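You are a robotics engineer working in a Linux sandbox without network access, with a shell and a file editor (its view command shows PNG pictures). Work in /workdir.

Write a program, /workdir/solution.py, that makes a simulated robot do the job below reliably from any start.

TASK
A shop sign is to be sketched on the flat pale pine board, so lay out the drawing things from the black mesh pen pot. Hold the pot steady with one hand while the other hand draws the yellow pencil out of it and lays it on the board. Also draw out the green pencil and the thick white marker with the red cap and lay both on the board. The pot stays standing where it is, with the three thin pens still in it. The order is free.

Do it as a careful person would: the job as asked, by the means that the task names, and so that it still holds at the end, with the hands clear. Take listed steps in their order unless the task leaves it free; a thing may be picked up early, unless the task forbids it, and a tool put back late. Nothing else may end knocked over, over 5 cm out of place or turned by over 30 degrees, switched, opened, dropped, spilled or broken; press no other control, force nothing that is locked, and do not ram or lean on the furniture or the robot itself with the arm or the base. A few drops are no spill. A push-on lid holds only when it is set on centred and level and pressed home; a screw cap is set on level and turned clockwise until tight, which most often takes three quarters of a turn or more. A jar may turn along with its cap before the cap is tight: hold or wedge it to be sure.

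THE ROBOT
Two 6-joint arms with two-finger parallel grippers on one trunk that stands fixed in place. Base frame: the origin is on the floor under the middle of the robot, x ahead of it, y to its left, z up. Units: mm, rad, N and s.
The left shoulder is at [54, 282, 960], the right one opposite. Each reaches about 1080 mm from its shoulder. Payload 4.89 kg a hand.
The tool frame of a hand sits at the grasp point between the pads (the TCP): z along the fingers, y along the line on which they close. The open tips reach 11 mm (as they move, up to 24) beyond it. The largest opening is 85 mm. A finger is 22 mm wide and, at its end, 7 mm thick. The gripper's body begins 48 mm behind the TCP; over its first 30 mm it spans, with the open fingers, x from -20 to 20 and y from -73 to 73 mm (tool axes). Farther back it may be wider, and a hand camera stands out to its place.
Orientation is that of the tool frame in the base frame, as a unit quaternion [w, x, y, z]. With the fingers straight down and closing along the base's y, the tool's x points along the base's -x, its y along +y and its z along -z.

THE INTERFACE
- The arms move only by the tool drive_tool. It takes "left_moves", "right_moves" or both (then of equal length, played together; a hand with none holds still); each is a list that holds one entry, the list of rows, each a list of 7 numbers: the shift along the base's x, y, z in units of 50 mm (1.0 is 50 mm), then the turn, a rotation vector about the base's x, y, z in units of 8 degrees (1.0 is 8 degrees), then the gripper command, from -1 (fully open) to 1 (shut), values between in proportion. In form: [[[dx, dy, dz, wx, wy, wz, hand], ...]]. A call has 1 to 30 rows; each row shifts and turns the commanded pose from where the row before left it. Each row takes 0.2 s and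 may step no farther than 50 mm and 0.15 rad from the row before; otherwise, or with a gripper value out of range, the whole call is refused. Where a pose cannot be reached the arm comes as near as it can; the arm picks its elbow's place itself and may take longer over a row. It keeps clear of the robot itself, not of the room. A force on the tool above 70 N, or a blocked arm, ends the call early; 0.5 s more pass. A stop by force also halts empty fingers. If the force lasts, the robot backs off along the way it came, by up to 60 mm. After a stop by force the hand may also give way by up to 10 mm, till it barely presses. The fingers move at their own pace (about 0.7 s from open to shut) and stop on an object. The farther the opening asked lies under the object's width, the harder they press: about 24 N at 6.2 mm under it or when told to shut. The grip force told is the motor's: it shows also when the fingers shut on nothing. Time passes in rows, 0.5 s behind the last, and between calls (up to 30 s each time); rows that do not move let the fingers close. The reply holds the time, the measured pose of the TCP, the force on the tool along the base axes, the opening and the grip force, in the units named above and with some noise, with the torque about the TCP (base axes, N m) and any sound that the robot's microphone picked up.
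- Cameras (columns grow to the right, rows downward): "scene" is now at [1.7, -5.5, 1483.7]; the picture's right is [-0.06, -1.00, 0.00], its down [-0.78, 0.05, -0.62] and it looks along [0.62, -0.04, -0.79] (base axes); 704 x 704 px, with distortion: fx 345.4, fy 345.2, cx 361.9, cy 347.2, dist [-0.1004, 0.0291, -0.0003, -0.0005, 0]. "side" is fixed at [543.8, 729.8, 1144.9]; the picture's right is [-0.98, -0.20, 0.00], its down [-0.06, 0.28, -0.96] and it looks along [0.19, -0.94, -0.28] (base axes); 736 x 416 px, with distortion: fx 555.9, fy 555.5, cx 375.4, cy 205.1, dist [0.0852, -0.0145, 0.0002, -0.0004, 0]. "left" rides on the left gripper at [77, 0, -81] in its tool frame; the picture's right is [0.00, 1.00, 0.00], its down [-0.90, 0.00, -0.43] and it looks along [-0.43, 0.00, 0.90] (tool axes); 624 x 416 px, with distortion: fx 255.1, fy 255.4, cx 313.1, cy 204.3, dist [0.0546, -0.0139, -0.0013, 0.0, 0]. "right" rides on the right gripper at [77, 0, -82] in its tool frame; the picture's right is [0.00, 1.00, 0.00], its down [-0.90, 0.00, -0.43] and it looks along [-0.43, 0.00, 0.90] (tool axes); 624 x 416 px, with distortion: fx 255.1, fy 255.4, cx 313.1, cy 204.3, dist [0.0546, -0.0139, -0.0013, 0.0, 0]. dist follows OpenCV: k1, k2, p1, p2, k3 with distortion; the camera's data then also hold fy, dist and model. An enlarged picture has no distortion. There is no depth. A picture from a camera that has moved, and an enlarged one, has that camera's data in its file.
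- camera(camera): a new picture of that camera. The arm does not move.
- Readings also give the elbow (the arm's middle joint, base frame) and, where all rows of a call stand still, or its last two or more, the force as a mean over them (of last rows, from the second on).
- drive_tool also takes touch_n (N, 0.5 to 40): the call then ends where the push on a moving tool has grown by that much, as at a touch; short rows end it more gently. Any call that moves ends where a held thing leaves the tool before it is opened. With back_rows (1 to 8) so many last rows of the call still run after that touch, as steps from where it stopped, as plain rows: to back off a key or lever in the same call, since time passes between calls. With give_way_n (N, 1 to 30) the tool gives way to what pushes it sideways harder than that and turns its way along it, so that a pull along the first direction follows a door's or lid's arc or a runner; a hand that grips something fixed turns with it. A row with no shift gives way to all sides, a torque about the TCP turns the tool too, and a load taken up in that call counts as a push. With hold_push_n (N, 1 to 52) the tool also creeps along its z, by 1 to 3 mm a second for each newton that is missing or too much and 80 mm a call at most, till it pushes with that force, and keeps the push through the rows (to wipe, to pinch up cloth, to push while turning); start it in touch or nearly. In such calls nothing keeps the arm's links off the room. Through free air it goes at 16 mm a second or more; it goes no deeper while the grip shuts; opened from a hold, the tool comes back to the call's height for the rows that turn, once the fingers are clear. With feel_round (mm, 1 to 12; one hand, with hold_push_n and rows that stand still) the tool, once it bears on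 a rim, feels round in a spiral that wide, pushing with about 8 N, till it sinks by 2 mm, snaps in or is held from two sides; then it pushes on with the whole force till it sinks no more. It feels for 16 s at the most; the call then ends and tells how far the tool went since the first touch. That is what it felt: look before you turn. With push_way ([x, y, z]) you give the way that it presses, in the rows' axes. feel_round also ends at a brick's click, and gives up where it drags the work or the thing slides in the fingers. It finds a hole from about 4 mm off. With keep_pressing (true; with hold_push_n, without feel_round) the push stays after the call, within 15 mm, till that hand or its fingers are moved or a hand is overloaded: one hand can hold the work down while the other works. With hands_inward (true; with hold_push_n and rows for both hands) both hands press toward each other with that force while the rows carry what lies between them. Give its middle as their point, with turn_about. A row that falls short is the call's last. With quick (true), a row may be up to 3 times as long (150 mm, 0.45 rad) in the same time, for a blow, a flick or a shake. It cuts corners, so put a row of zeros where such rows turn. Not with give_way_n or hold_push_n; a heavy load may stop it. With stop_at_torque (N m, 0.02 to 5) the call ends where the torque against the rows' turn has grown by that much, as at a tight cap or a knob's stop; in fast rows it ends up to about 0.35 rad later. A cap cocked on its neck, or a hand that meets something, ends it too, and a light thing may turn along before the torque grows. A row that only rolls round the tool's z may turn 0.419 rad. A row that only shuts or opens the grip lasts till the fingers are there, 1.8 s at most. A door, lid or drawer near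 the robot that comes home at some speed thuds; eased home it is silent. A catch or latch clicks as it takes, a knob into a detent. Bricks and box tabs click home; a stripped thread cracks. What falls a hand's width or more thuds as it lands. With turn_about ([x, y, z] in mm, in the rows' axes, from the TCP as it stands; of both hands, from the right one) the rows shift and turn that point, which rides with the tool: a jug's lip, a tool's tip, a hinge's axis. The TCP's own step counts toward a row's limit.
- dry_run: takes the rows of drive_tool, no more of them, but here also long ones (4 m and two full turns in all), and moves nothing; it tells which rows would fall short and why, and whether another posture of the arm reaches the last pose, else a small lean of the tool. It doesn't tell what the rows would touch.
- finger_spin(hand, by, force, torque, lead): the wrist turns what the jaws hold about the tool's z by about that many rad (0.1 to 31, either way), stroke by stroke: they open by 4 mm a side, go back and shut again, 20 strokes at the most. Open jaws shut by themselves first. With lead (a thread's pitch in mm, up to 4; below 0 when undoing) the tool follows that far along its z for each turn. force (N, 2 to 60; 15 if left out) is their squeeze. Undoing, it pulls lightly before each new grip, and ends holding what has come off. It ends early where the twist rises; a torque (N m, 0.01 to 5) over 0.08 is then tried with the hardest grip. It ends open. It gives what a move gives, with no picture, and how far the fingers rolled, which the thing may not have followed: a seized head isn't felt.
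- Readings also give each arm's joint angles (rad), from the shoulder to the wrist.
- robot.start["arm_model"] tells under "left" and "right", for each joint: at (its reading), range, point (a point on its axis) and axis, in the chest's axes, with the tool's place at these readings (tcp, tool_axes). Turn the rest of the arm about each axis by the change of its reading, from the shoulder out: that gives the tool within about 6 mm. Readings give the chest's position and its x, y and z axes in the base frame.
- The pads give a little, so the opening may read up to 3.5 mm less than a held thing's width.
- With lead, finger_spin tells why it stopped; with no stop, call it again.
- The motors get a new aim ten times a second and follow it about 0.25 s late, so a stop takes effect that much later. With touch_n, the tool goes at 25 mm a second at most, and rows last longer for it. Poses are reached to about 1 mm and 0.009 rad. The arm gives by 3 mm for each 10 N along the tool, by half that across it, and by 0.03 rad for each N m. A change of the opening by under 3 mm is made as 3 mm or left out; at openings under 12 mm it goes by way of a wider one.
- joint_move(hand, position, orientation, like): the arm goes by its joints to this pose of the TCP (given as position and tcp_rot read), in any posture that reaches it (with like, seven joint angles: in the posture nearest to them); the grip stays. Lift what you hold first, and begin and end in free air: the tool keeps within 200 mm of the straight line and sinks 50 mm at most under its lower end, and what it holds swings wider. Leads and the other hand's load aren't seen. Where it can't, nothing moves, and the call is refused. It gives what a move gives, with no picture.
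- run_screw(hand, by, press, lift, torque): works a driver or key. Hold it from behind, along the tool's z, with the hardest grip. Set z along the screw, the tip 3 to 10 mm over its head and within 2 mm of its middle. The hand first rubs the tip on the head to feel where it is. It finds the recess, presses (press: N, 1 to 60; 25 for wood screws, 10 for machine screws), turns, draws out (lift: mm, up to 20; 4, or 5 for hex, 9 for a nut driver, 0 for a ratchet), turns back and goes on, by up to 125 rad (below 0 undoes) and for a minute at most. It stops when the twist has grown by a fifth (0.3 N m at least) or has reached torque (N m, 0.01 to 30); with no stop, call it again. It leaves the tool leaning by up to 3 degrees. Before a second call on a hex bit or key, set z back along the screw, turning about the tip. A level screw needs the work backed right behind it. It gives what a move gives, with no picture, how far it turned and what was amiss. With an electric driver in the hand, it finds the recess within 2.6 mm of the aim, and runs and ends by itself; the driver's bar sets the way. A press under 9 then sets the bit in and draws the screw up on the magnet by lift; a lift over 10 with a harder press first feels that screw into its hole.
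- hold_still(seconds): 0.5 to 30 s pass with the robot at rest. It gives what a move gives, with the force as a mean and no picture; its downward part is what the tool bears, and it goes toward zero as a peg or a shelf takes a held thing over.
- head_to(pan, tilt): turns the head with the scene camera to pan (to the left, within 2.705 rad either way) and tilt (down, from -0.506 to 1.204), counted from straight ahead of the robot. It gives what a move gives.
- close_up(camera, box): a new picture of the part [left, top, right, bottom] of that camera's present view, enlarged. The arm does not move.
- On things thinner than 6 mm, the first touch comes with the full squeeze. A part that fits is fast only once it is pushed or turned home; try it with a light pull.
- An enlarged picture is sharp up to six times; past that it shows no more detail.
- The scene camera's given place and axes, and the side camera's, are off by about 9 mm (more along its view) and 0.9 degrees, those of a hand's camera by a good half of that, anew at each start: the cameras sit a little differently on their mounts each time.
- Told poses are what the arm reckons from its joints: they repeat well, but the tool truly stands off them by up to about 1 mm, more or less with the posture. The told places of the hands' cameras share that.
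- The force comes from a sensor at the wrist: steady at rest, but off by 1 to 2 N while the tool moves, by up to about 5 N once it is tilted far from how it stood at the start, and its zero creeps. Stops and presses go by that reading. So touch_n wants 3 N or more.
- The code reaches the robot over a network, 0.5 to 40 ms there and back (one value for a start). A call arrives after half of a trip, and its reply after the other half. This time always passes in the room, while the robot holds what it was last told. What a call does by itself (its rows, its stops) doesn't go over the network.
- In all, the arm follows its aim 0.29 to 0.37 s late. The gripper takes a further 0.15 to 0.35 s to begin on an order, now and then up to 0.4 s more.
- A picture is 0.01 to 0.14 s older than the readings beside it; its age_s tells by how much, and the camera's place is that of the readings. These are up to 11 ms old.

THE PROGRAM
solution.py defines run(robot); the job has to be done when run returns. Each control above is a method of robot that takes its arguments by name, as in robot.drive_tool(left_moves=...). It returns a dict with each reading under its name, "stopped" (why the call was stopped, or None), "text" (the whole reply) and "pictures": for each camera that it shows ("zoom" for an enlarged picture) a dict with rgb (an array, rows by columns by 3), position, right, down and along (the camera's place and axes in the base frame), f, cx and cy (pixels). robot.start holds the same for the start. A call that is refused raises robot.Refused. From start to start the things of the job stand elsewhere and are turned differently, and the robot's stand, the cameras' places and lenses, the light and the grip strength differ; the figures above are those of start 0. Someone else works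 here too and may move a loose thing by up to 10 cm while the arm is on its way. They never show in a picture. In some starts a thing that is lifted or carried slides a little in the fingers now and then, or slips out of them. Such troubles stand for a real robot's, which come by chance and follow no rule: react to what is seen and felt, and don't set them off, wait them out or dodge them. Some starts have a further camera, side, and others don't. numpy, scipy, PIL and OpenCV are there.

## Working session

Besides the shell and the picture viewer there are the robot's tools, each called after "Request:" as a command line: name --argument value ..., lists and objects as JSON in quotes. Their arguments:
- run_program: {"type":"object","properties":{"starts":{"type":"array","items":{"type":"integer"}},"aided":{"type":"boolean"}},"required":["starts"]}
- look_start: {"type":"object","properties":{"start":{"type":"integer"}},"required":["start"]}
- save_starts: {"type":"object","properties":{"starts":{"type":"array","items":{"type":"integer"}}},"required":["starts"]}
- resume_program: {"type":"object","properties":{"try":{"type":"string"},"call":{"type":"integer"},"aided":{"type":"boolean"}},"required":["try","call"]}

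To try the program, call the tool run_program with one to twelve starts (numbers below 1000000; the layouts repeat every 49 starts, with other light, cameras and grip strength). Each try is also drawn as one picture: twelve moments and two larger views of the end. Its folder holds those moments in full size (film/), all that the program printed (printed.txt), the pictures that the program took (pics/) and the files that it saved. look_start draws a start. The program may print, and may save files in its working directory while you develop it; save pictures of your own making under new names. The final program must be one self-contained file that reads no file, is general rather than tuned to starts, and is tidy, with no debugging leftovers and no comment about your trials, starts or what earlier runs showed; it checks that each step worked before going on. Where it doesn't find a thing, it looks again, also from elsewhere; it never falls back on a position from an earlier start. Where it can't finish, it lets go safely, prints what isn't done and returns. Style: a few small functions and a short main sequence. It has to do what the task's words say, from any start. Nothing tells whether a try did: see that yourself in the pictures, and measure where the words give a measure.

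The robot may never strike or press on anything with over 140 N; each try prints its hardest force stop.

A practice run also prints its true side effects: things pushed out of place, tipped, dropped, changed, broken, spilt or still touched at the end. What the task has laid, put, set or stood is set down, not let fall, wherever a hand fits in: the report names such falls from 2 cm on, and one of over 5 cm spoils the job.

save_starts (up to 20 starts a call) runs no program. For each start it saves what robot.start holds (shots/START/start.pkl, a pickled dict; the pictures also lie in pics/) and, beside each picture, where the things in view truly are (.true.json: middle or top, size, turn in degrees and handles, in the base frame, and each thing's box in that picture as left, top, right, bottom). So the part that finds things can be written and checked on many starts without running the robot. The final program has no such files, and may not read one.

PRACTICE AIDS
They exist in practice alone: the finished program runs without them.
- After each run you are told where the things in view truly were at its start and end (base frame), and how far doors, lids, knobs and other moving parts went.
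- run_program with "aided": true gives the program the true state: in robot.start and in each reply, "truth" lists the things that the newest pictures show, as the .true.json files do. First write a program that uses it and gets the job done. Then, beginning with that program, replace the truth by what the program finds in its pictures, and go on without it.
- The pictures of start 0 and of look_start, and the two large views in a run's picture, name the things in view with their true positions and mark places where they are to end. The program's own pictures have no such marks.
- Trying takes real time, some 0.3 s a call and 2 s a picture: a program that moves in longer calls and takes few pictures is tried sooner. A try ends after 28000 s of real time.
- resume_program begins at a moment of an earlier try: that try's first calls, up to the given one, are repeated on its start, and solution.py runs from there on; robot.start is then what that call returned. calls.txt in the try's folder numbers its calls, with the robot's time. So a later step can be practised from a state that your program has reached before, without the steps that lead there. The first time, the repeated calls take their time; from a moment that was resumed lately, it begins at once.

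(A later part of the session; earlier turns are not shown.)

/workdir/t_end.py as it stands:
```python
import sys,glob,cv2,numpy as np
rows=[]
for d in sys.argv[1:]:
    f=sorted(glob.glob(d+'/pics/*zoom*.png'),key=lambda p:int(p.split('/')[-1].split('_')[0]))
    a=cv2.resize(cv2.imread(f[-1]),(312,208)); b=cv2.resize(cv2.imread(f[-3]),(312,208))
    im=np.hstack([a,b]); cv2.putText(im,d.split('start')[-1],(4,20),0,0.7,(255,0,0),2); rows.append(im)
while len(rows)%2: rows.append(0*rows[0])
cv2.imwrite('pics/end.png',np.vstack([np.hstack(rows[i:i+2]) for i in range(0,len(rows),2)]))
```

```bash
cd /workdir && sed -n 760,1049p solution.py
```

```text
# Looking

def picture(job, hand, box=None):
    reply = job.robot.close_up(camera=hand, box=box) if box else job.robot.camera(camera=hand)
    view = dict(reply["pictures"]["zoom" if box else hand], tool=job.pose(hand), hand=hand)
    if job.gap(hand) > OPEN - 1:
        job.finger_views[hand].append(view)
    return view


def calibrated(job, view):
    return corrected(view, job.mount.get(view["hand"], np.zeros(4)))


def view_from(job, room, hand, target, heading, elevation, away, box):
    """A list of the one picture that the hand takes of the target, empty if it cannot get there."""
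    goal = view_pose(room, hand, target, heading, elevation, away, job.opening[hand], job.held[hand])
    stops = goal and route(room, hand, job.pose(hand), goal, job.opening[hand], job.held[hand])
    for stop in stops or []:
        swing(job, hand, stop)
    return [picture(job, hand, box)] if stops else []


def wide_views(job):
    """Pictures of the whole table, taken as they are needed: the head's first, then each hand's."""
    job.state = job.robot.head_to(pan=0.05, tilt=0.75)
    scene = job.robot.camera(camera="scene")["pictures"]["scene"]
    u, v = map(int, project(scene, np.array([780.0, 70.0, TABLE_Z])))
    view = job.robot.close_up(camera="scene", box=[u - 190, v - 190, u + 190, v + 190])["pictures"]["zoom"]
    yield dict(view, position=view["position"] + job.head_shift)
    for hand in MIRROR:
        swing(job, hand, Pose(LOOKOUT * MIRROR[hand], tool_axes(0, 70)))
        view = calibrated(job, picture(job, hand))
        swing(job, hand, parked(hand))
        yield view


def overview(job):
    """Find the table's back edge, the pot and the board roughly."""
    room = job.room
    for view in wide_views(job):
        back = find_back_edge([view], np.array([780.0, 70.0, TABLE_Z]))
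        pot, pot_fit = spot_pot(view, np.array([back - TABLE_DEPTH / 2, 100, TABLE_Z]))
        board, board_fit = find_board(view, (back - TABLE_DEPTH / 2, -60), (160, 340))
        if pot_fit > 0.36 and board_fit > 0.4:
            room.back, room.pot, room.board = back, pot, board
            if room.easel is None:
                room.easel = np.array([back - 120, min(board[1] - 300, -420)])
            return
    raise Failed("the pot or the board is not in sight")


def take_views(job):
    """Pictures of the pot from all round and of the board from above, by both hands."""
    room = job.room
    rough, middle = replace(room, keep_out=70.0, back=room.back - 10), room.pot + 90 * UP
    round_pot = []
    for heading, elevation in ((25, 28), (-20, 50), (-65, 28)):
        round_pot += view_from(job, rough, "left", middle, heading, elevation, 290, NEAR_BOX)
    park(job, rough, "left")
    for heading, elevation in ((25, 50), (65, 28)):
        round_pot += view_from(job, rough, "right", middle, heading, elevation, 290, NEAR_BOX)
    over_board = view_from(job, rough, "right", np.r_[room.board[:2], BOARD_Z] - [15, 0, 0], 10, 70, 330, WIDE_BOX)
    park(job, rough, "right")
    if len(round_pot) < 2 or not over_board:
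        raise Failed("the hands cannot see the pot and the board")
    job.mount = {hand: mount_error(views[-8:]) for hand, views in job.finger_views.items() if views}
    return [calibrated(job, view) for view in round_pot], calibrated(job, over_board[0])


def note_lying(room, view, name, near, span):
    """Record the thing if the view shows it lying near there; tells whether it does."""
    ends, fit = find_lying(view, name, room, near, span)
    if fit > LYING_FIT:
        room.things[name] = ends
    return fit > LYING_FIT


def seek(job, name):
    """Search the whole table for a thing that was not seen, each time from another side, for glare can hide it."""
    room = job.room
    for wide, (heading, elevation) in zip(wide_views(job), ((20, 70), (-10, 52), (60, 55))):
        ends, fit = find_lying(wide, name, room, (room.back - TABLE_DEPTH / 2, 80), 620)
        hand, middle = "left" if ends[:, 1].mean() > 0 else "right", ends.mean(0)
        views = view_from(job, room, hand, middle, heading * MIRROR[hand][1], elevation, 280, WIDE_BOX) if fit > 0.05 else []
        park(job, room, hand)
        if any(note_lying(room, calibrated(job, view), name, middle, 120) for view in views):
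            return


def find_things(job, round_pot, over_board):
    """Find each thing in the pot; what shows there faintly or not at all is looked for on the board and the table."""
    room, fits = job.room, {}
    room.things = {}
    for name, kind in KINDS.items():
        ends, fits[name] = find_standing(round_pot, kind, room.pot, room.things.values())
        if fits[name] > FAINT_FIT:
            room.things[name] = ends
    for name in WANTED:
        if fits[name] < PLAIN_FIT and not note_lying(room, over_board, name, room.board, 150):
            seek(job, name)


def survey(job):
    """Find the pot, the board and every thing afresh; the table's edge also tells how far off the head's camera is."""
    room = job.room
    overview(job)
    round_pot, over_board = take_views(job)
    pot, pot_fit, round_pot = find_pot(round_pot, room.pot)
    board, board_fit = find_board(over_board, room.board, (75, 55))
    back = find_back_edge(round_pot, pot - [30, 0, 0])
    job.head_shift[0] = np.clip(job.head_shift[0] + back - room.back, -60, 60)
    if job.doubts(pot_fit, 0.25) or job.doubts(board_fit, 0.45):
        raise Failed("the pot or the board is not where the first look showed it")
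    room.back, room.pot, room.board = back, pot, board
    find_things(job, round_pot, over_board)


# The steps of the job

def hold_pot(job, hold):
    """Close the left hand round the pot, in small steps so as not to jolt the pens."""
    travel(job, job.room, "left", moved(hold, ahead=-HOLD_STANDOFF))
    pot, fit = pot_again(calibrated(job, picture(job, "left", WIDE_BOX)), job.room.pot, hold.R[:, 1])
    if job.doubts(fit, 0.45):
        raise Failed("the pot is not where it was")
    hold = moved(hold, pot - job.room.pot)
    glide(job, "left", moved(hold, ahead=-STANDOFF))
    glide(job, "left", hold, 5.0, touch_n=6)
    expect_at(job, "left", hold)
    for opening in np.linspace(OPEN, 2 * POT_RADIUS - 8, 5)[1:]:
        set_fingers(job, "left", opening)
    if job.gap("left") < 2 * POT_RADIUS - 6:
        raise Failed("the fingers did not close on the pot")


def release_pot(job):
    set_fingers(job, "left", OPEN)
    glide(job, "left", moved(job.pose("left"), ahead=-HOLD_STANDOFF), 10.0)
    park(job, job.room, "left")


def aim(job, name, grasp):
    """From just in front of the grasp, check that the thing has not moved and centre the fingers on it."""
    room, side = job.room, grasp.pose.R[:, 1]
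    view, ends = calibrated(job, picture(job, grasp.hand, AHEAD_BOX)), room.things[name]
    seen, fit = find_again(view, KINDS[name], ends, side, POT_HEIGHT * room.in_pot(name))
    share = (grasp.pose.p - ends[0]) @ unit(ends[1] - ends[0]) / KINDS[name].length
    shift = np.array([1 - share, share]) @ (seen - ends) @ side * (fit > 0.2)
    if job.doubts(fit, 0.14):
        raise Failed(f"the {name} is not seen where it was")
    return moved(grasp.pose, (np.clip(shift, -3, 3) if room.in_pot(name) else shift) * side)


def take(job, name, grasp):
    """Close the fingers on the thing and check that they hold it alone."""
    hand, width = grasp.hand, 2 * KINDS[name].radius
    job.opening[hand] = grasp.opening
    travel(job, job.room, hand, moved(grasp.pose, ahead=-STANDOFF))
    goal = aim(job, name, grasp)
    job.room.tried.append(goal.R)
    glide(job, hand, moved(goal, ahead=-45))
    glide(job, hand, goal, 5.0, touch_n=6)
    expect_at(job, hand, goal)
    job.laid.discard(name)
    set_fingers(job, hand, 0.0)
    if not width - 4.5 < job.gap(hand) < width + 3.5:
        raise Failed(f"the fingers did not close on the {name} alone")
    job.held[hand] = to_tool(grasp.pose, job.room.things.pop(name))


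def find_board_again(job, hand):
    """With a thing in the hand, look from higher up for a board that has been moved, and for what lies on it."""
    room = job.room
    for view in view_from(job, room, hand, np.r_[room.board[:2], BOARD_Z] + [120, 0, 0], 0, 62, 470, None):
        view = calibrated(job, dict(view, rgb=view["rgb"][:250]))
        board, fit = find_board(view, room.board, (130, 130))
        if fit > 0.35:
            room.board = board
            for name in job.laid:
                note_lying(room, view, name, board, 150)


def carry(job, name, hand):
    """Bring the held thing over a free place on the board; returns the pose that lays it there."""
    for least in (0.45, 0.3, -1):
        goal = plan_lay(job.room, hand, name, job.pose(hand), job.held[hand])
        if goal is None:
            raise Failed(f"there is no place for the {name}")
        travel(job, job.room, hand, moved(goal, ABOVE * UP))
        fit = board_in_place(calibrated(job, picture(job, hand)), job.room.board)
        if fit > least:
            return goal
        find_board_again(job, hand)


def lay(job, name, hand, goal):
    """Lower the thing until it touches the board, let go and rise."""
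    ends = to_base(goal, job.held[hand])
    glide(job, hand, moved(goal, 25 * UP))
    glide(job, hand, goal, 4.0, touch_n=4)
    left = job.pose(hand).p[2] - goal.p[2]
    if left > 4:
        glide(job, hand, moved(goal, 0.3 * left * unit(goal.p - ends[0])), 2.0, touch_n=6)
    set_fingers(job, hand, 2 * KINDS[name].radius + 12)
    job.room.things[name] = ends
    job.laid.add(name)
    glide(job, hand, moved(goal, ABOVE * UP))
    park(job, job.room, hand)


def transfer(job, name, grasp, hold):
    """Move one thing to the board, with the pot held meanwhile if a hold is given."""
    if hold:
        hold_pot(job, hold)
    take(job, name, grasp)
    top = moved(job.pose(grasp.hand), grasp.lift)
    glide(job, grasp.hand, top, 10.0)
    expect_at(job, grasp.hand, top)
    lay(job, name, grasp.hand, carry(job, name, grasp.hand))
    if hold:
        release_pot(job)


def lean_over(job, name, grasp, places):
    """Lean a thing that only the left hand reaches to the pot's near side; its foot stays in the pot."""
    ends = job.room.things[name]
    take(job, name, grasp)
    start = job.pose("left")
    for place in places:
        glide(job, "left", carried(start, ends, place), 4.0, touch_n=6)
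    set_fingers(job, "left", grasp.opening)
    job.room.things[name] = places[-1]
    glide(job, "left", moved(job.pose("left"), ahead=-STANDOFF), 10.0)
    park(job, job.room, "left")


def next_step(job):
    """Do the first step that is possible. The yellow pencil only ever leaves a pot that is held."""
    room = job.room
    names = sorted((name for name in job.to_do() if name in room.things), key=room.in_pot)
    for leeway, name in product((0, 2, 4), names if job.failures < 3 else names[::-1]):
        room.leeway = job.failures + leeway
        must_hold = name == "yellow pencil" and room.in_pot(name)
        may_hold = name == "yellow pencil" and room.leeway == 0
        hold, grasp = plan_hold(room, name) if must_hold or may_hold else (None, None)
        if not grasp and not must_hold:
            grasp = plan_grasp(room, MIRROR, name)
        if grasp:
            return transfer(job, name, grasp, hold)
    room.leeway = job.failures
    grasp, places = plan_lean(room, "yellow pencil") if room.in_pot("yellow pencil") else (None, None)
    if not grasp:
        raise Failed("nothing that is left to do is in reach")
    lean_over(job, "yellow pencil", grasp, places)


def clear_hands(job):
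    for hand in MIRROR:
        try:
            withdraw(job, hand)
        except (Failed, job.robot.Refused) as why:
            print(f"The {hand} hand could not be parked: {why}")


def report(job):
    missing = [f"the {name} is not laid on the board" for name in job.to_do()]
    missing += [f"the {name} is not seen in the pot" for name in KINDS if name not in WANTED and not job.room.in_pot(name)]
    print("Not done: " + "; ".join(missing) if missing else "Done: both pencils and the marker lie on the board.")


def run(robot):
    job = Job(robot)
    clear_hands(job)
    for _ in range(MOST_ROUNDS):
        try:
            survey(job)
            if not job.to_do():
                break
            next_step(job)
            job.failures, job.room.tried = 0, []
        except (Failed, robot.Refused) as why:
            print("Looking again:", why)
            job.failures = 0 if isinstance(why, Slipped) else job.failures + 1
            clear_hands(job)
            if job.failures == MOST_FAILURES:
                break
    report(job)
```

Request:
run_program --starts '[3076,3077,3078,3079,3082,3083,3084,3086,3087,3088,3129,3130]'

```text
start 3076: the program ran to its end; ended at 290 s after 127 calls; force stops 0; side effects: none; picture: runs/052_start3076/film.png
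truly, at the start (base frame, mm): pen pot middle [814.0, 238.0, 784.0], turned 170.0 degrees; pencil middle [794.0, 213.0, 824.0], turned 51.0 degrees; pine board middle [719.0, -166.0, 745.0], turned -113.0 degrees; pencil middle [834.0, 262.0, 824.0], turned -128.0 degrees; marker pen middle [830.0, 233.0, 806.0], turned -84.0 degrees; pen middle [787.0, 244.0, 810.0], turned -8.0 degrees; pen middle [803.0, 264.0, 810.0], turned -70.0 degrees; pen middle [823.0, 211.0, 810.0], turned 106.0 degrees; earring card middle [906.0, 370.0, 1306.0], turned -90.0 degrees; earring card middle [906.0, 490.0, 1306.0], turned -90.0 degrees
truly, at the end (base frame, mm): pen pot middle [814.0, 237.0, 784.0], turned 170.0 degrees; pencil middle [740.0, -113.0, 759.0], turned -25.0 degrees; pine board middle [719.0, -166.0, 745.0], turned -113.0 degrees; pencil middle [696.0, -215.0, 759.0], turned -21.0 degrees; marker pen middle [714.0, -168.0, 764.0], turned -15.0 degrees; table easel middle [808.0, -570.0, 938.0], turned -138.0 degrees
Done: both pencils and the marker lie on the board.

start 3077: the program ran to its end; ended at 286 s after 127 calls; force stops 0; side effects: none; picture: runs/052_start3077/film.png
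truly, at the start (base frame, mm): pen pot middle [672.0, 202.0, 784.0], turned -32.0 degrees; pencil middle [700.0, 217.0, 824.0], turned -151.0 degrees; pine board middle [726.0, -114.0, 745.0], turned -146.0 degrees; pencil middle [644.0, 186.0, 824.0], turned 30.0 degrees; marker pen middle [659.0, 212.0, 806.0], turned 75.0 degrees; pen middle [674.0, 230.0, 810.0], turned -96.0 degrees; pen middle [672.0, 173.0, 810.0], turned 88.0 degrees; pen middle [695.0, 186.0, 810.0], turned 150.0 degrees
truly, at the end (base frame, mm): pen pot middle [673.0, 202.0, 784.0], turned -32.0 degrees; pencil middle [679.0, -146.0, 759.0], turned -57.0 degrees; pine board middle [726.0, -114.0, 745.0], turned -146.0 degrees; pencil middle [774.0, -84.0, 759.0], turned -57.0 degrees; marker pen middle [725.0, -117.0, 764.0], turned -58.0 degrees; table easel middle [808.0, -570.0, 938.0], turned -138.0 degrees; pen middle [674.0, 230.0, 810.0], turned -96.0 degrees; pen middle [673.0, 173.0, 809.0], turned 88.0 degrees; pen middle [697.0, 187.0, 810.0], turned 158.0 degrees
Done: both pencils and the marker lie on the board.

start 3078: the program ran to its end; ended at 291 s after 124 calls; force stops 0; side effects: none; picture: runs/052_start3078/film.png
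truly, at the start (base frame, mm): pen pot middle [649.0, 176.0, 784.0], turned 126.0 degrees; pencil middle [617.0, 172.0, 824.0], turned 7.0 degrees; pine board middle [751.0, -119.0, 745.0], turned -50.0 degrees; pencil middle [681.0, 180.0, 824.0], turned -172.0 degrees; marker pen middle [657.0, 161.0, 806.0], turned -128.0 degrees; pen middle [633.0, 199.0, 810.0], turned -52.0 degrees; pen middle [660.0, 202.0, 810.0], turned -114.0 degrees; pen middle [637.0, 150.0, 810.0], turned 62.0 degrees; table easel middle [808.0, -520.0, 938.0], turned -138.0 degrees
truly, at the end (base frame, mm): pen pot middle [649.0, 176.0, 784.0], turned 125.0 degrees; pencil middle [776.0, -158.0, 759.0], turned 39.0 degrees; pine board middle [751.0, -119.0, 745.0], turned -50.0 degrees; pencil middle [719.0, -81.0, 759.0], turned 38.0 degrees; marker pen middle [751.0, -122.0, 763.0], turned 39.0 degrees; table easel middle [808.0, -520.0, 938.0], turned -138.0 degrees; pen middle [632.0, 198.0, 810.0], turned -43.0 degrees; pen middle [660.0, 202.0, 809.0], turned -115.0 degrees; pen middle [637.0, 150.0, 810.0], turned 61.0 degrees
Done: both pencils and the marker lie on the board.

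start 3079: the program ran to its end; ended at 294 s after 128 calls; force stops 0; side effects: none; picture: runs/052_start3079/film.png
truly, at the start (base frame, mm): pen pot middle [792.0, 117.0, 784.0], turned -162.0 degrees; pencil middle [786.0, 85.0, 824.0], turned 79.0 degrees; pine board middle [780.0, -110.0, 745.0], turned -176.0 degrees; pencil middle [798.0, 148.0, 824.0], turned -100.0 degrees; marker pen middle [809.0, 120.0, 806.0], turned -56.0 degrees; table easel middle [808.0, -470.0, 938.0], turned -138.0 degrees; pen middle [770.0, 135.0, 810.0], turned -42.0 degrees; pen middle [765.0, 109.0, 810.0], turned 20.0 degrees; pen middle [812.0, 97.0, 810.0], turned 134.0 degrees
truly, at the end (base frame, mm): pen pot middle [792.0, 116.0, 784.0], turned -162.0 degrees; pencil middle [840.0, -104.0, 759.0], turned -71.0 degrees; pine board middle [780.0, -110.0, 745.0], turned -176.0 degrees; pencil middle [726.0, -113.0, 759.0], turned -87.0 degrees; marker pen middle [782.0, -109.0, 765.0], turned -86.0 degrees; table easel middle [808.0, -470.0, 938.0], turned -138.0 degrees; dust cloth middle [418.0, -759.0, 756.0], its own corners [[579.0, -820.0, 736.0], [400.0, -809.0, 736.0], [250.0, -709.0, 736.0], [471.0, -701.0, 738.0]], 20% lying open
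Done: both pencils and the marker lie on the board.

start 3082: the program ran to its end; ended at 303 s after 130 calls; force stops 0; side effects: none; picture: runs/052_start3082/film.png
truly, at the start (base frame, mm): pen pot middle [706.0, 147.0, 784.0], turned -159.0 degrees; pencil middle [701.0, 115.0, 824.0], turned 82.0 degrees; pine board middle [760.0, -114.0, 745.0], turned -48.0 degrees; pencil middle [711.0, 178.0, 824.0], turned -97.0 degrees; marker pen middle [722.0, 151.0, 806.0], turned -52.0 degrees; earring card middle [906.0, 420.0, 1306.0], turned -90.0 degrees; earring card middle [906.0, 540.0, 1306.0], turned -90.0 degrees; table easel middle [808.0, -520.0, 938.0], turned -138.0 degrees; pen middle [683.0, 164.0, 810.0], turned -39.0 degrees; earring card middle [906.0, 420.0, 1446.0], turned -90.0 degrees; pen middle [680.0, 137.0, 810.0], turned 23.0 degrees; earring card middle [906.0, 540.0, 1446.0], turned -90.0 degrees; pen middle [727.0, 128.0, 810.0], turned 137.0 degrees
truly, at the end (base frame, mm): pen pot middle [707.0, 147.0, 784.0], turned -159.0 degrees; pencil middle [801.0, -162.0, 759.0], turned 43.0 degrees; pine board middle [760.0, -114.0, 745.0], turned -48.0 degrees; pencil middle [724.0, -73.0, 759.0], turned 41.0 degrees; marker pen middle [756.0, -117.0, 765.0], turned 40.0 degrees; table easel middle [808.0, -520.0, 938.0], turned -138.0 degrees; pen middle [683.0, 164.0, 809.0], turned -39.0 degrees
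Done: both pencils and the marker lie on the board.

start 3083: the program ran to its end; ended at 290 s after 130 calls; force stops 0; side effects: none; picture: runs/052_start3083/film.png
truly, at the start (base frame, mm): pen pot middle [870.0, 315.0, 784.0], turned -179.0 degrees; pencil middle [855.0, 286.0, 824.0], turned 62.0 degrees; pine board middle [732.0, -80.0, 745.0], turned 79.0 degrees; pencil middle [885.0, 343.0, 824.0], turned -117.0 degrees; marker pen middle [887.0, 313.0, 806.0], turned -72.0 degrees; pen middle [854.0, 339.0, 810.0], turned -59.0 degrees; pen middle [842.0, 315.0, 810.0], turned 3.0 degrees; earring card middle [906.0, 420.0, 1306.0], turned -90.0 degrees; earring card middle [906.0, 540.0, 1306.0], turned -90.0 degrees; pen middle [884.0, 290.0, 810.0], turned 117.0 degrees
truly, at the end (base frame, mm): pen pot middle [871.0, 315.0, 784.0], turned -179.0 degrees; pencil middle [716.0, -138.0, 759.0], turned -11.0 degrees; pine board middle [732.0, -80.0, 745.0], turned 79.0 degrees; pencil middle [733.0, -26.0, 759.0], turned -11.0 degrees; marker pen middle [725.0, -84.0, 764.0], turned -10.0 degrees; table easel middle [808.0, -520.0, 938.0], turned -138.0 degrees
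Done: both pencils and the marker lie on the board.

start 3084: the program ran to its end; ended at 302 s after 129 calls; force stops 0; side effects: none; picture: runs/052_start3084/film.png
truly, at the start (base frame, mm): pen pot middle [717.0, 161.0, 784.0], turned -41.0 degrees; pencil middle [747.0, 171.0, 824.0], turned -160.0 degrees; pine board middle [695.0, -82.0, 745.0], turned -15.0 degrees; pencil middle [687.0, 150.0, 824.0], turned 21.0 degrees; marker pen middle [706.0, 173.0, 806.0], turned 66.0 degrees; pen middle [723.0, 188.0, 810.0], turned -105.0 degrees; pen middle [713.0, 132.0, 810.0], turned 79.0 degrees; pen middle [738.0, 142.0, 810.0], turned 141.0 degrees; table easel middle [808.0, -470.0, 938.0], turned -138.0 degrees
truly, at the end (base frame, mm): pen pot middle [719.0, 162.0, 784.0], turned -40.0 degrees; pencil middle [637.0, -70.0, 759.0], turned -104.0 degrees; pine board middle [695.0, -82.0, 745.0], turned -15.0 degrees; pencil middle [745.0, -99.0, 759.0], turned -105.0 degrees; marker pen middle [691.0, -88.0, 765.0], turned 76.0 degrees; table easel middle [808.0, -470.0, 938.0], turned -138.0 degrees; dust cloth middle [418.0, -759.0, 756.0], its own corners [[579.0, -820.0, 736.0], [400.0, -809.0, 736.0], [250.0, -709.0, 736.0], [471.0, -701.0, 738.0]], 20% lying open
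Done: both pencils and the marker lie on the board.

start 3086: the program ran to its end; ended at 361 s after 168 calls; force stops 0; side effects: none; picture: runs/052_start3086/film.png
truly, at the start (base frame, mm): pen pot middle [887.0, 77.0, 784.0], turned 144.0 degrees; pencil middle [858.0, 63.0, 824.0], turned 25.0 degrees; pine board middle [741.0, -168.0, 745.0], turned -10.0 degrees; pencil middle [916.0, 90.0, 824.0], turned -154.0 degrees; marker pen middle [899.0, 65.0, 806.0], turned -110.0 degrees; table easel middle [808.0, -570.0, 938.0], turned -138.0 degrees; pen middle [865.0, 94.0, 810.0], turned -34.0 degrees; earring card middle [906.0, 370.0, 1306.0], turned -90.0 degrees; pen middle [889.0, 105.0, 810.0], turned -96.0 degrees; pen middle [883.0, 49.0, 810.0], turned 80.0 degrees; earring card middle [906.0, 490.0, 1306.0], turned -90.0 degrees
truly, at the end (base frame, mm): pen pot middle [887.0, 76.0, 784.0], turned 144.0 degrees; pencil middle [782.0, -175.0, 759.0], turned -100.0 degrees; pine board middle [741.0, -168.0, 745.0], turned -10.0 degrees; pencil middle [685.0, -161.0, 759.0], turned -100.0 degrees; marker pen middle [742.0, -167.0, 763.0], turned -100.0 degrees; table easel middle [808.0, -570.0, 938.0], turned -138.0 degrees
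Looking again: the thing slipped out of the right hand
Done: both pencils and the marker lie on the board.

start 3087: the program ran to its end; ended at 345 s after 154 calls; force stops 0; side effects: none; picture: runs/052_start3087/film.png
truly, at the start (base frame, mm): pen pot middle [810.0, 169.0, 784.0], turned -87.0 degrees; pencil middle [839.0, 154.0, 824.0], turned 154.0 degrees; pine board middle [701.0, -142.0, 745.0], turned 14.0 degrees; pencil middle [781.0, 183.0, 824.0], turned -25.0 degrees; marker pen middle [811.0, 185.0, 806.0], turned 20.0 degrees; pen middle [787.0, 152.0, 810.0], turned 33.0 degrees; pen middle [834.0, 183.0, 810.0], turned -151.0 degrees; pen middle [811.0, 141.0, 810.0], turned 95.0 degrees; earring card middle [906.0, 420.0, 1306.0], turned -90.0 degrees; earring card middle [906.0, 540.0, 1306.0], turned -90.0 degrees; table easel middle [808.0, -520.0, 938.0], turned -138.0 degrees
truly, at the end (base frame, mm): pen pot middle [810.0, 168.0, 784.0], turned -87.0 degrees; pencil middle [644.0, -157.0, 759.0], turned -78.0 degrees; pine board middle [701.0, -142.0, 745.0], turned 14.0 degrees; pencil middle [752.0, -129.0, 759.0], turned -77.0 degrees; marker pen middle [699.0, -145.0, 765.0], turned -78.0 degrees; table easel middle [808.0, -520.0, 938.0], turned -138.0 degrees
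Looking again: the thing slipped out of the left hand
Done: both pencils and the marker lie on the board.

start 3088: the program ran to its end; ended at 290 s after 126 calls; force stops 0; side effects: none; picture: runs/052_start3088/film.png
truly, at the start (base frame, mm): pen pot middle [831.0, 80.0, 784.0], turned -32.0 degrees; pencil middle [859.0, 95.0, 824.0], turned -151.0 degrees; pine board middle [731.0, -148.0, 745.0], turned -131.0 degrees; pencil middle [803.0, 64.0, 824.0], turned 30.0 degrees; marker pen middle [818.0, 90.0, 806.0], turned 74.0 degrees; table easel middle [808.0, -520.0, 938.0], turned -138.0 degrees; pen middle [833.0, 108.0, 810.0], turned -96.0 degrees; earring card middle [906.0, 420.0, 1306.0], turned -90.0 degrees; pen middle [831.0, 51.0, 810.0], turned 88.0 degrees; pen middle [854.0, 64.0, 810.0], turned 150.0 degrees; earring card middle [906.0, 540.0, 1306.0], turned -90.0 degrees
truly, at the end (base frame, mm): pen pot middle [832.0, 80.0, 784.0], turned -32.0 degrees; pencil middle [692.0, -195.0, 759.0], turned -42.0 degrees; pine board middle [731.0, -148.0, 745.0], turned -131.0 degrees; pencil middle [766.0, -110.0, 759.0], turned -43.0 degrees; marker pen middle [729.0, -153.0, 764.0], turned -34.0 degrees; table easel middle [808.0, -520.0, 938.0], turned -138.0 degrees
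Done: both pencils and the marker lie on the board.

start 3129: the program ran to its end; ended at 367 s after 174 calls; force stops 0; side effects: none; picture: runs/052_start3129/film.png
truly, at the start (base frame, mm): pen pot middle [864.0, 360.0, 784.0], turned 1.0 degrees; pencil middle [880.0, 388.0, 824.0], turned -118.0 degrees; pine board middle [798.0, -91.0, 745.0], turned -26.0 degrees; pencil middle [849.0, 332.0, 824.0], turned 63.0 degrees; marker pen middle [848.0, 362.0, 806.0], turned 107.0 degrees
truly, at the end (base frame, mm): pen pot middle [865.0, 360.0, 784.0], turned 1.0 degrees; pencil middle [852.0, -114.0, 759.0], turned -102.0 degrees; pine board middle [798.0, -91.0, 745.0], turned -26.0 degrees; pencil middle [746.0, -69.0, 759.0], turned -115.0 degrees; marker pen middle [799.0, -91.0, 765.0], turned -99.0 degrees; table easel middle [808.0, -470.0, 938.0], turned -138.0 degrees; dust cloth middle [418.0, -759.0, 756.0], its own corners [[579.0, -820.0, 736.0], [400.0, -809.0, 736.0], [250.0, -709.0, 736.0], [471.0, -701.0, 738.0]], 20% lying open
Done: both pencils and the marker lie on the board.

start 3130: the program ran to its end; ended at 282 s after 125 calls; force stops 0; side effects: none; picture: runs/052_start3130/film.png
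truly, at the start (base frame, mm): pen pot middle [930.0, 172.0, 784.0], turned 175.0 degrees; pencil middle [912.0, 145.0, 824.0], turned 56.0 degrees; pine board middle [796.0, -94.0, 745.0], turned -6.0 degrees; pencil middle [948.0, 198.0, 824.0], turned -123.0 degrees; marker pen middle [946.0, 168.0, 806.0], turned -78.0 degrees; earring card middle [956.0, 420.0, 1306.0], turned -90.0 degrees; earring card middle [956.0, 540.0, 1306.0], turned -90.0 degrees; pen middle [917.0, 197.0, 810.0], turned -65.0 degrees; pen middle [902.0, 175.0, 810.0], turned -3.0 degrees
truly, at the end (base frame, mm): pen pot middle [930.0, 172.0, 784.0], turned 175.0 degrees; pencil middle [841.0, -102.0, 759.0], turned 85.0 degrees; pine board middle [796.0, -94.0, 745.0], turned -6.0 degrees; pencil middle [739.0, -88.0, 759.0], turned -95.0 degrees; marker pen middle [795.0, -93.0, 764.0], turned -96.0 degrees; table easel middle [858.0, -520.0, 938.0], turned -138.0 degrees
Done: both pencils and the marker lie on the board.
```

```bash
cd /workdir && python3 t_end.py runs/052_start* && for s in 3086 3087; do echo == $s; cat runs/052_start$s/printed.txt; ls runs/052_start$s; grep -n -i -E "left the tool|thud|sound" runs/052_start$s/calls.txt | head; done
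```

```text
== 3086
Looking again: the thing slipped out of the right hand
Done: both pencils and the marker lie on the board.
calls.txt
film
film.png
pics
printed.txt
solution.py
== 3087
Looking again: the thing slipped out of the left hand
Done: both pencils and the marker lie on the board.
calls.txt
film
film.png
pics
printed.txt
solution.py
```

View /workdir/pics/end.png

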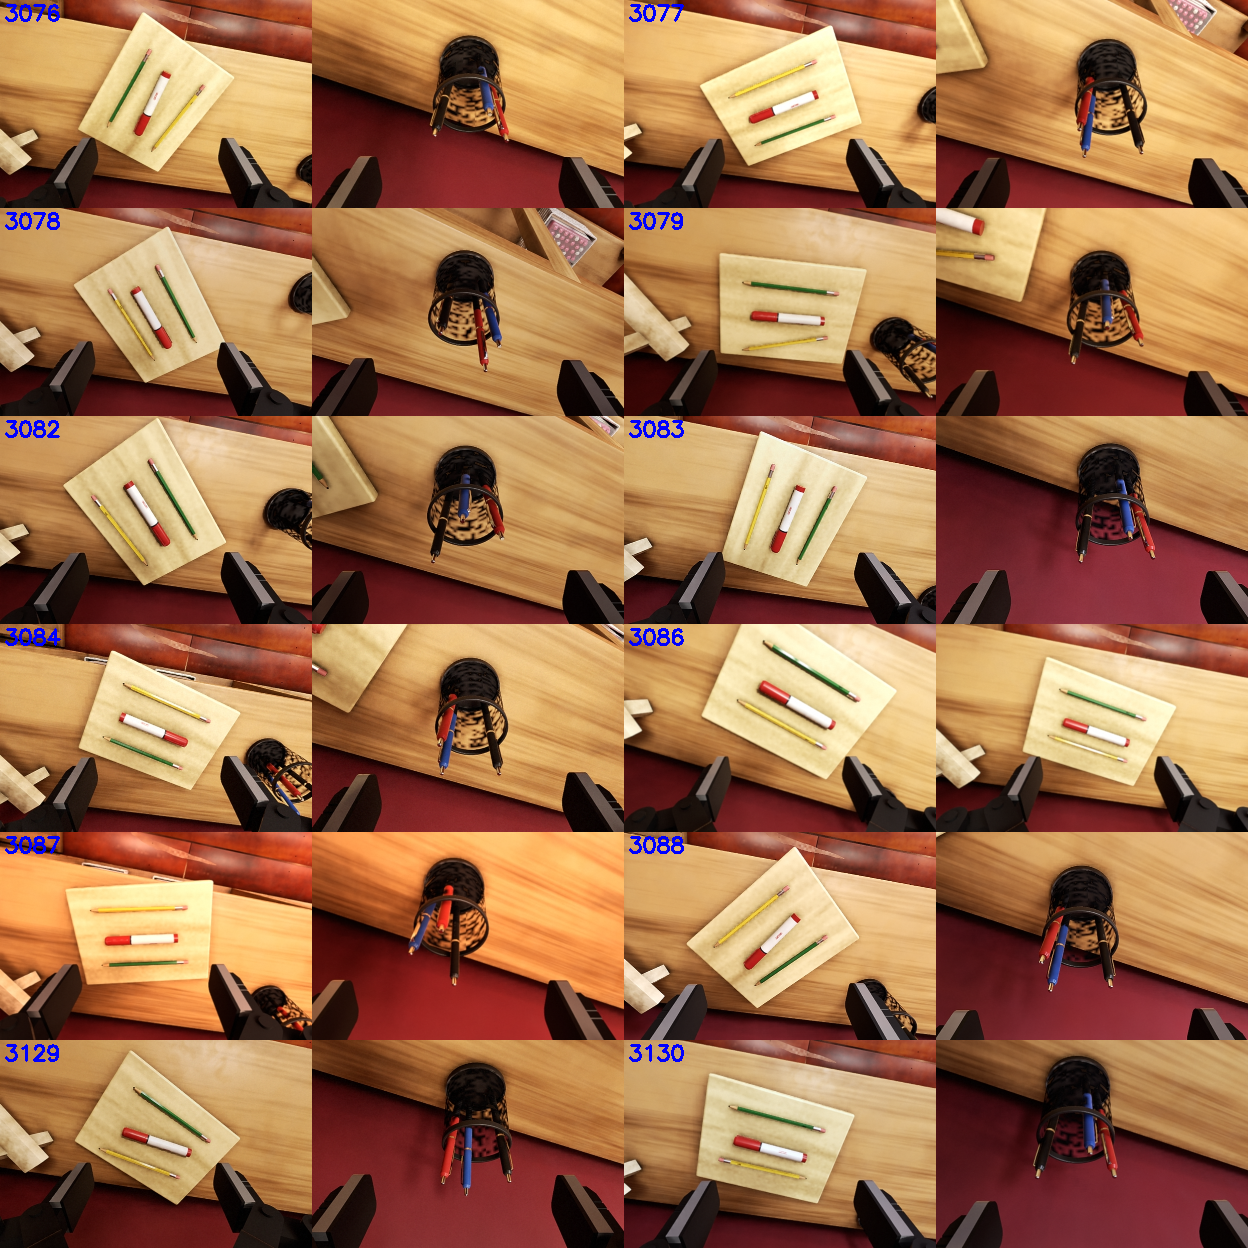

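View /workdir/runs/052_start3086/film.png

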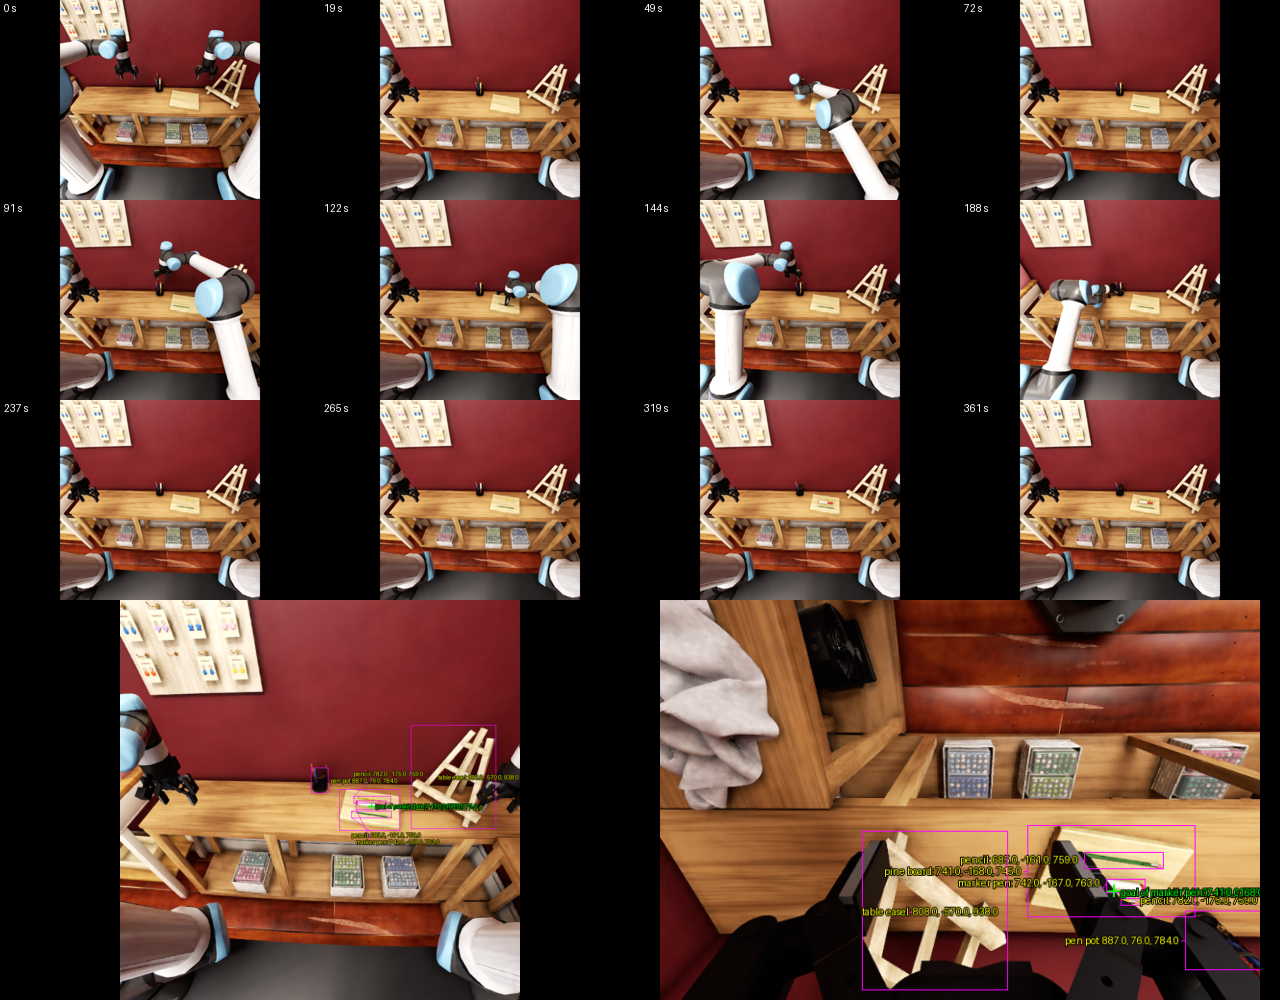

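View /workdir/runs/052_start3087/film.png

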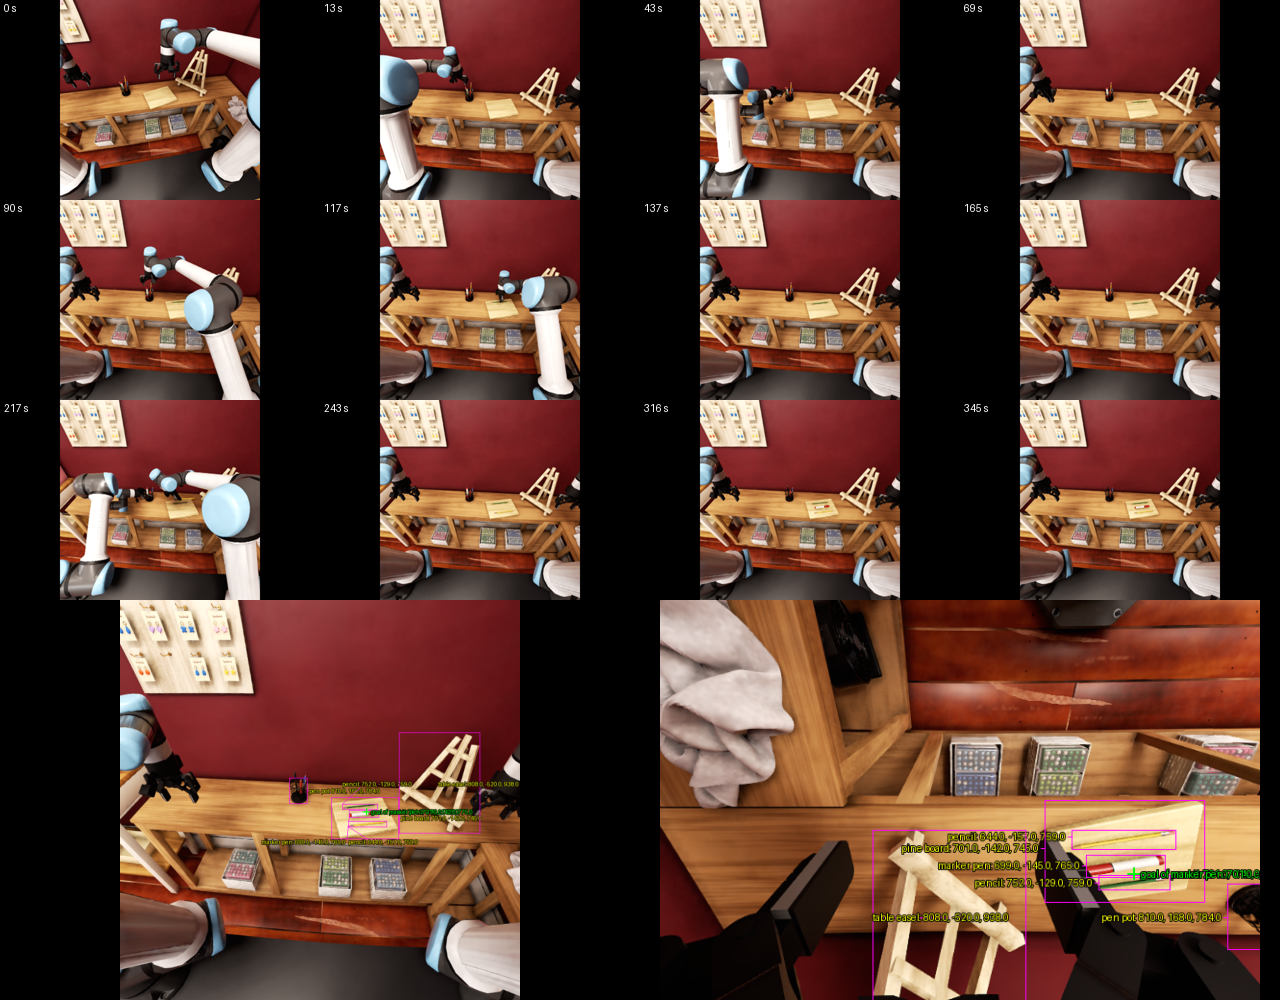

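```bash
cd /workdir && ls runs/052_start3086/pics/*.png | tail -14; for s in 052_start3086 052_start3087 051_start3075; do echo == $s; cut -c1-150 runs/$s/calls.txt | sed -n 18,45p; done
```

```text
runs/052_start3086/pics/159_zoom.png
runs/052_start3086/pics/163_zoom.png
runs/052_start3086/pics/171_right.png
runs/052_start3086/pics/180_scene.png
runs/052_start3086/pics/181_zoom.png
runs/052_start3086/pics/183_zoom.png
runs/052_start3086/pics/185_zoom.png
runs/052_start3086/pics/187_zoom.png
runs/052_start3086/pics/191_zoom.png
runs/052_start3086/pics/193_zoom.png
runs/052_start3086/pics/195_zoom.png
runs/052_start3086/pics/198_scene.png
runs/052_start3086/pics/199_zoom.png
runs/052_start3086/pics/201_zoom.png
== 052_start3086
18 29.9 s close_up
19 33.2 s drive_tool
20 43.4 s drive_tool
21 43.5 s close_up
22 44.6 s drive_tool
23 47.4 s drive_tool
24 49.5 s drive_tool
25 54.3 s drive_tool
26 58.7 s drive_tool
27 58.7 s camera
28 60.4 s drive_tool
29 62.4 s drive_tool
30 65.0 s drive_tool
31 69.3 s drive_tool
32 71.7 s drive_tool
33 72.8 s head_to
34 72.8 s camera
35 72.8 s close_up
36 77.9 s drive_tool
37 77.9 s close_up
38 80.4 s drive_tool
39 80.4 s close_up
40 82.9 s drive_tool
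41 83.0 s close_up
42 86.2 s drive_tool
43 91.1 s drive_tool
44 91.1 s close_up
45 93.6 s drive_tool
== 052_start3087
18 29.9 s close_up
19 33.2 s drive_tool
20 43.4 s drive_tool
21 43.4 s close_up
22 44.5 s drive_tool
23 47.1 s drive_tool
24 49.2 s drive_tool
25 54.0 s drive_tool
26 59.7 s drive_tool
27 61.8 s drive_tool
28 64.4 s drive_tool
29 68.7 s drive_tool
30 71.2 s drive_tool
31 72.2 s head_to
32 72.2 s camera
33 72.3 s close_up
34 76.5 s drive_tool
35 76.5 s close_up
36 79.2 s drive_tool
37 79.3 s close_up
38 81.8 s drive_tool
39 81.8 s close_up
40 85.1 s drive_tool
41 90.5 s drive_tool
42 90.5 s close_up
43 93.0 s drive_tool
44 93.1 s close_up
45 96.2 s drive_tool
== 051_start3075
18 30.9 s drive_tool
19 31.0 s close_up
20 35.0 s drive_tool
21 44.7 s drive_tool
22 46.3 s drive_tool
23 46.3 s close_up
24 47.3 s drive_tool
25 50.1 s drive_tool
26 52.1 s drive_tool
27 56.9 s drive_tool
28 61.2 s drive_tool
29 61.2 s camera
30 61.8 s drive_tool
31 64.0 s drive_tool
32 66.2 s drive_tool
33 68.0 s drive_tool
34 72.2 s drive_tool
35 75.0 s drive_tool
36 76.0 s head_to
37 76.0 s camera
38 76.0 s close_up
39 80.1 s drive_tool
40 80.1 s close_up
41 82.8 s drive_tool
42 82.8 s close_up
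43 85.2 s drive_tool
44 85.2 s close_up
45 88.2 s drive_tool
```

```bash
cd /workdir && cat > t_all.py <<'E'
import sys, glob, cv2, numpy as np, os
run, out = sys.argv[1], sys.argv[2]
fs = sorted(glob.glob(run + "/pics/*.png"))
fs = [f for f in fs if not f.endswith("_scene.png") and not f.endswith("_side.png")]
tiles = []
for f in fs:
    im = cv2.resize(cv2.imread(f), (234, 156), interpolation=cv2.INTER_AREA)
    cv2.putText(im, os.path.basename(f)[:-4], (2, 14), 0, 0.5, (255, 0, 0), 2)
    tiles.append(im)
while len(tiles) % 7: tiles.append(tiles[0] * 0)
cv2.imwrite(out, np.vstack([np.hstack(tiles[i:i + 7]) for i in range(0, len(tiles), 7)]))
E
python3 t_all.py runs/052_start3086 pics/all3086.png; python3 t_all.py runs/052_start3087 pics/all3087.png;  python3 t_all.py runs/051_start3075 pics/all3075.png
```

```text
(no output)
```

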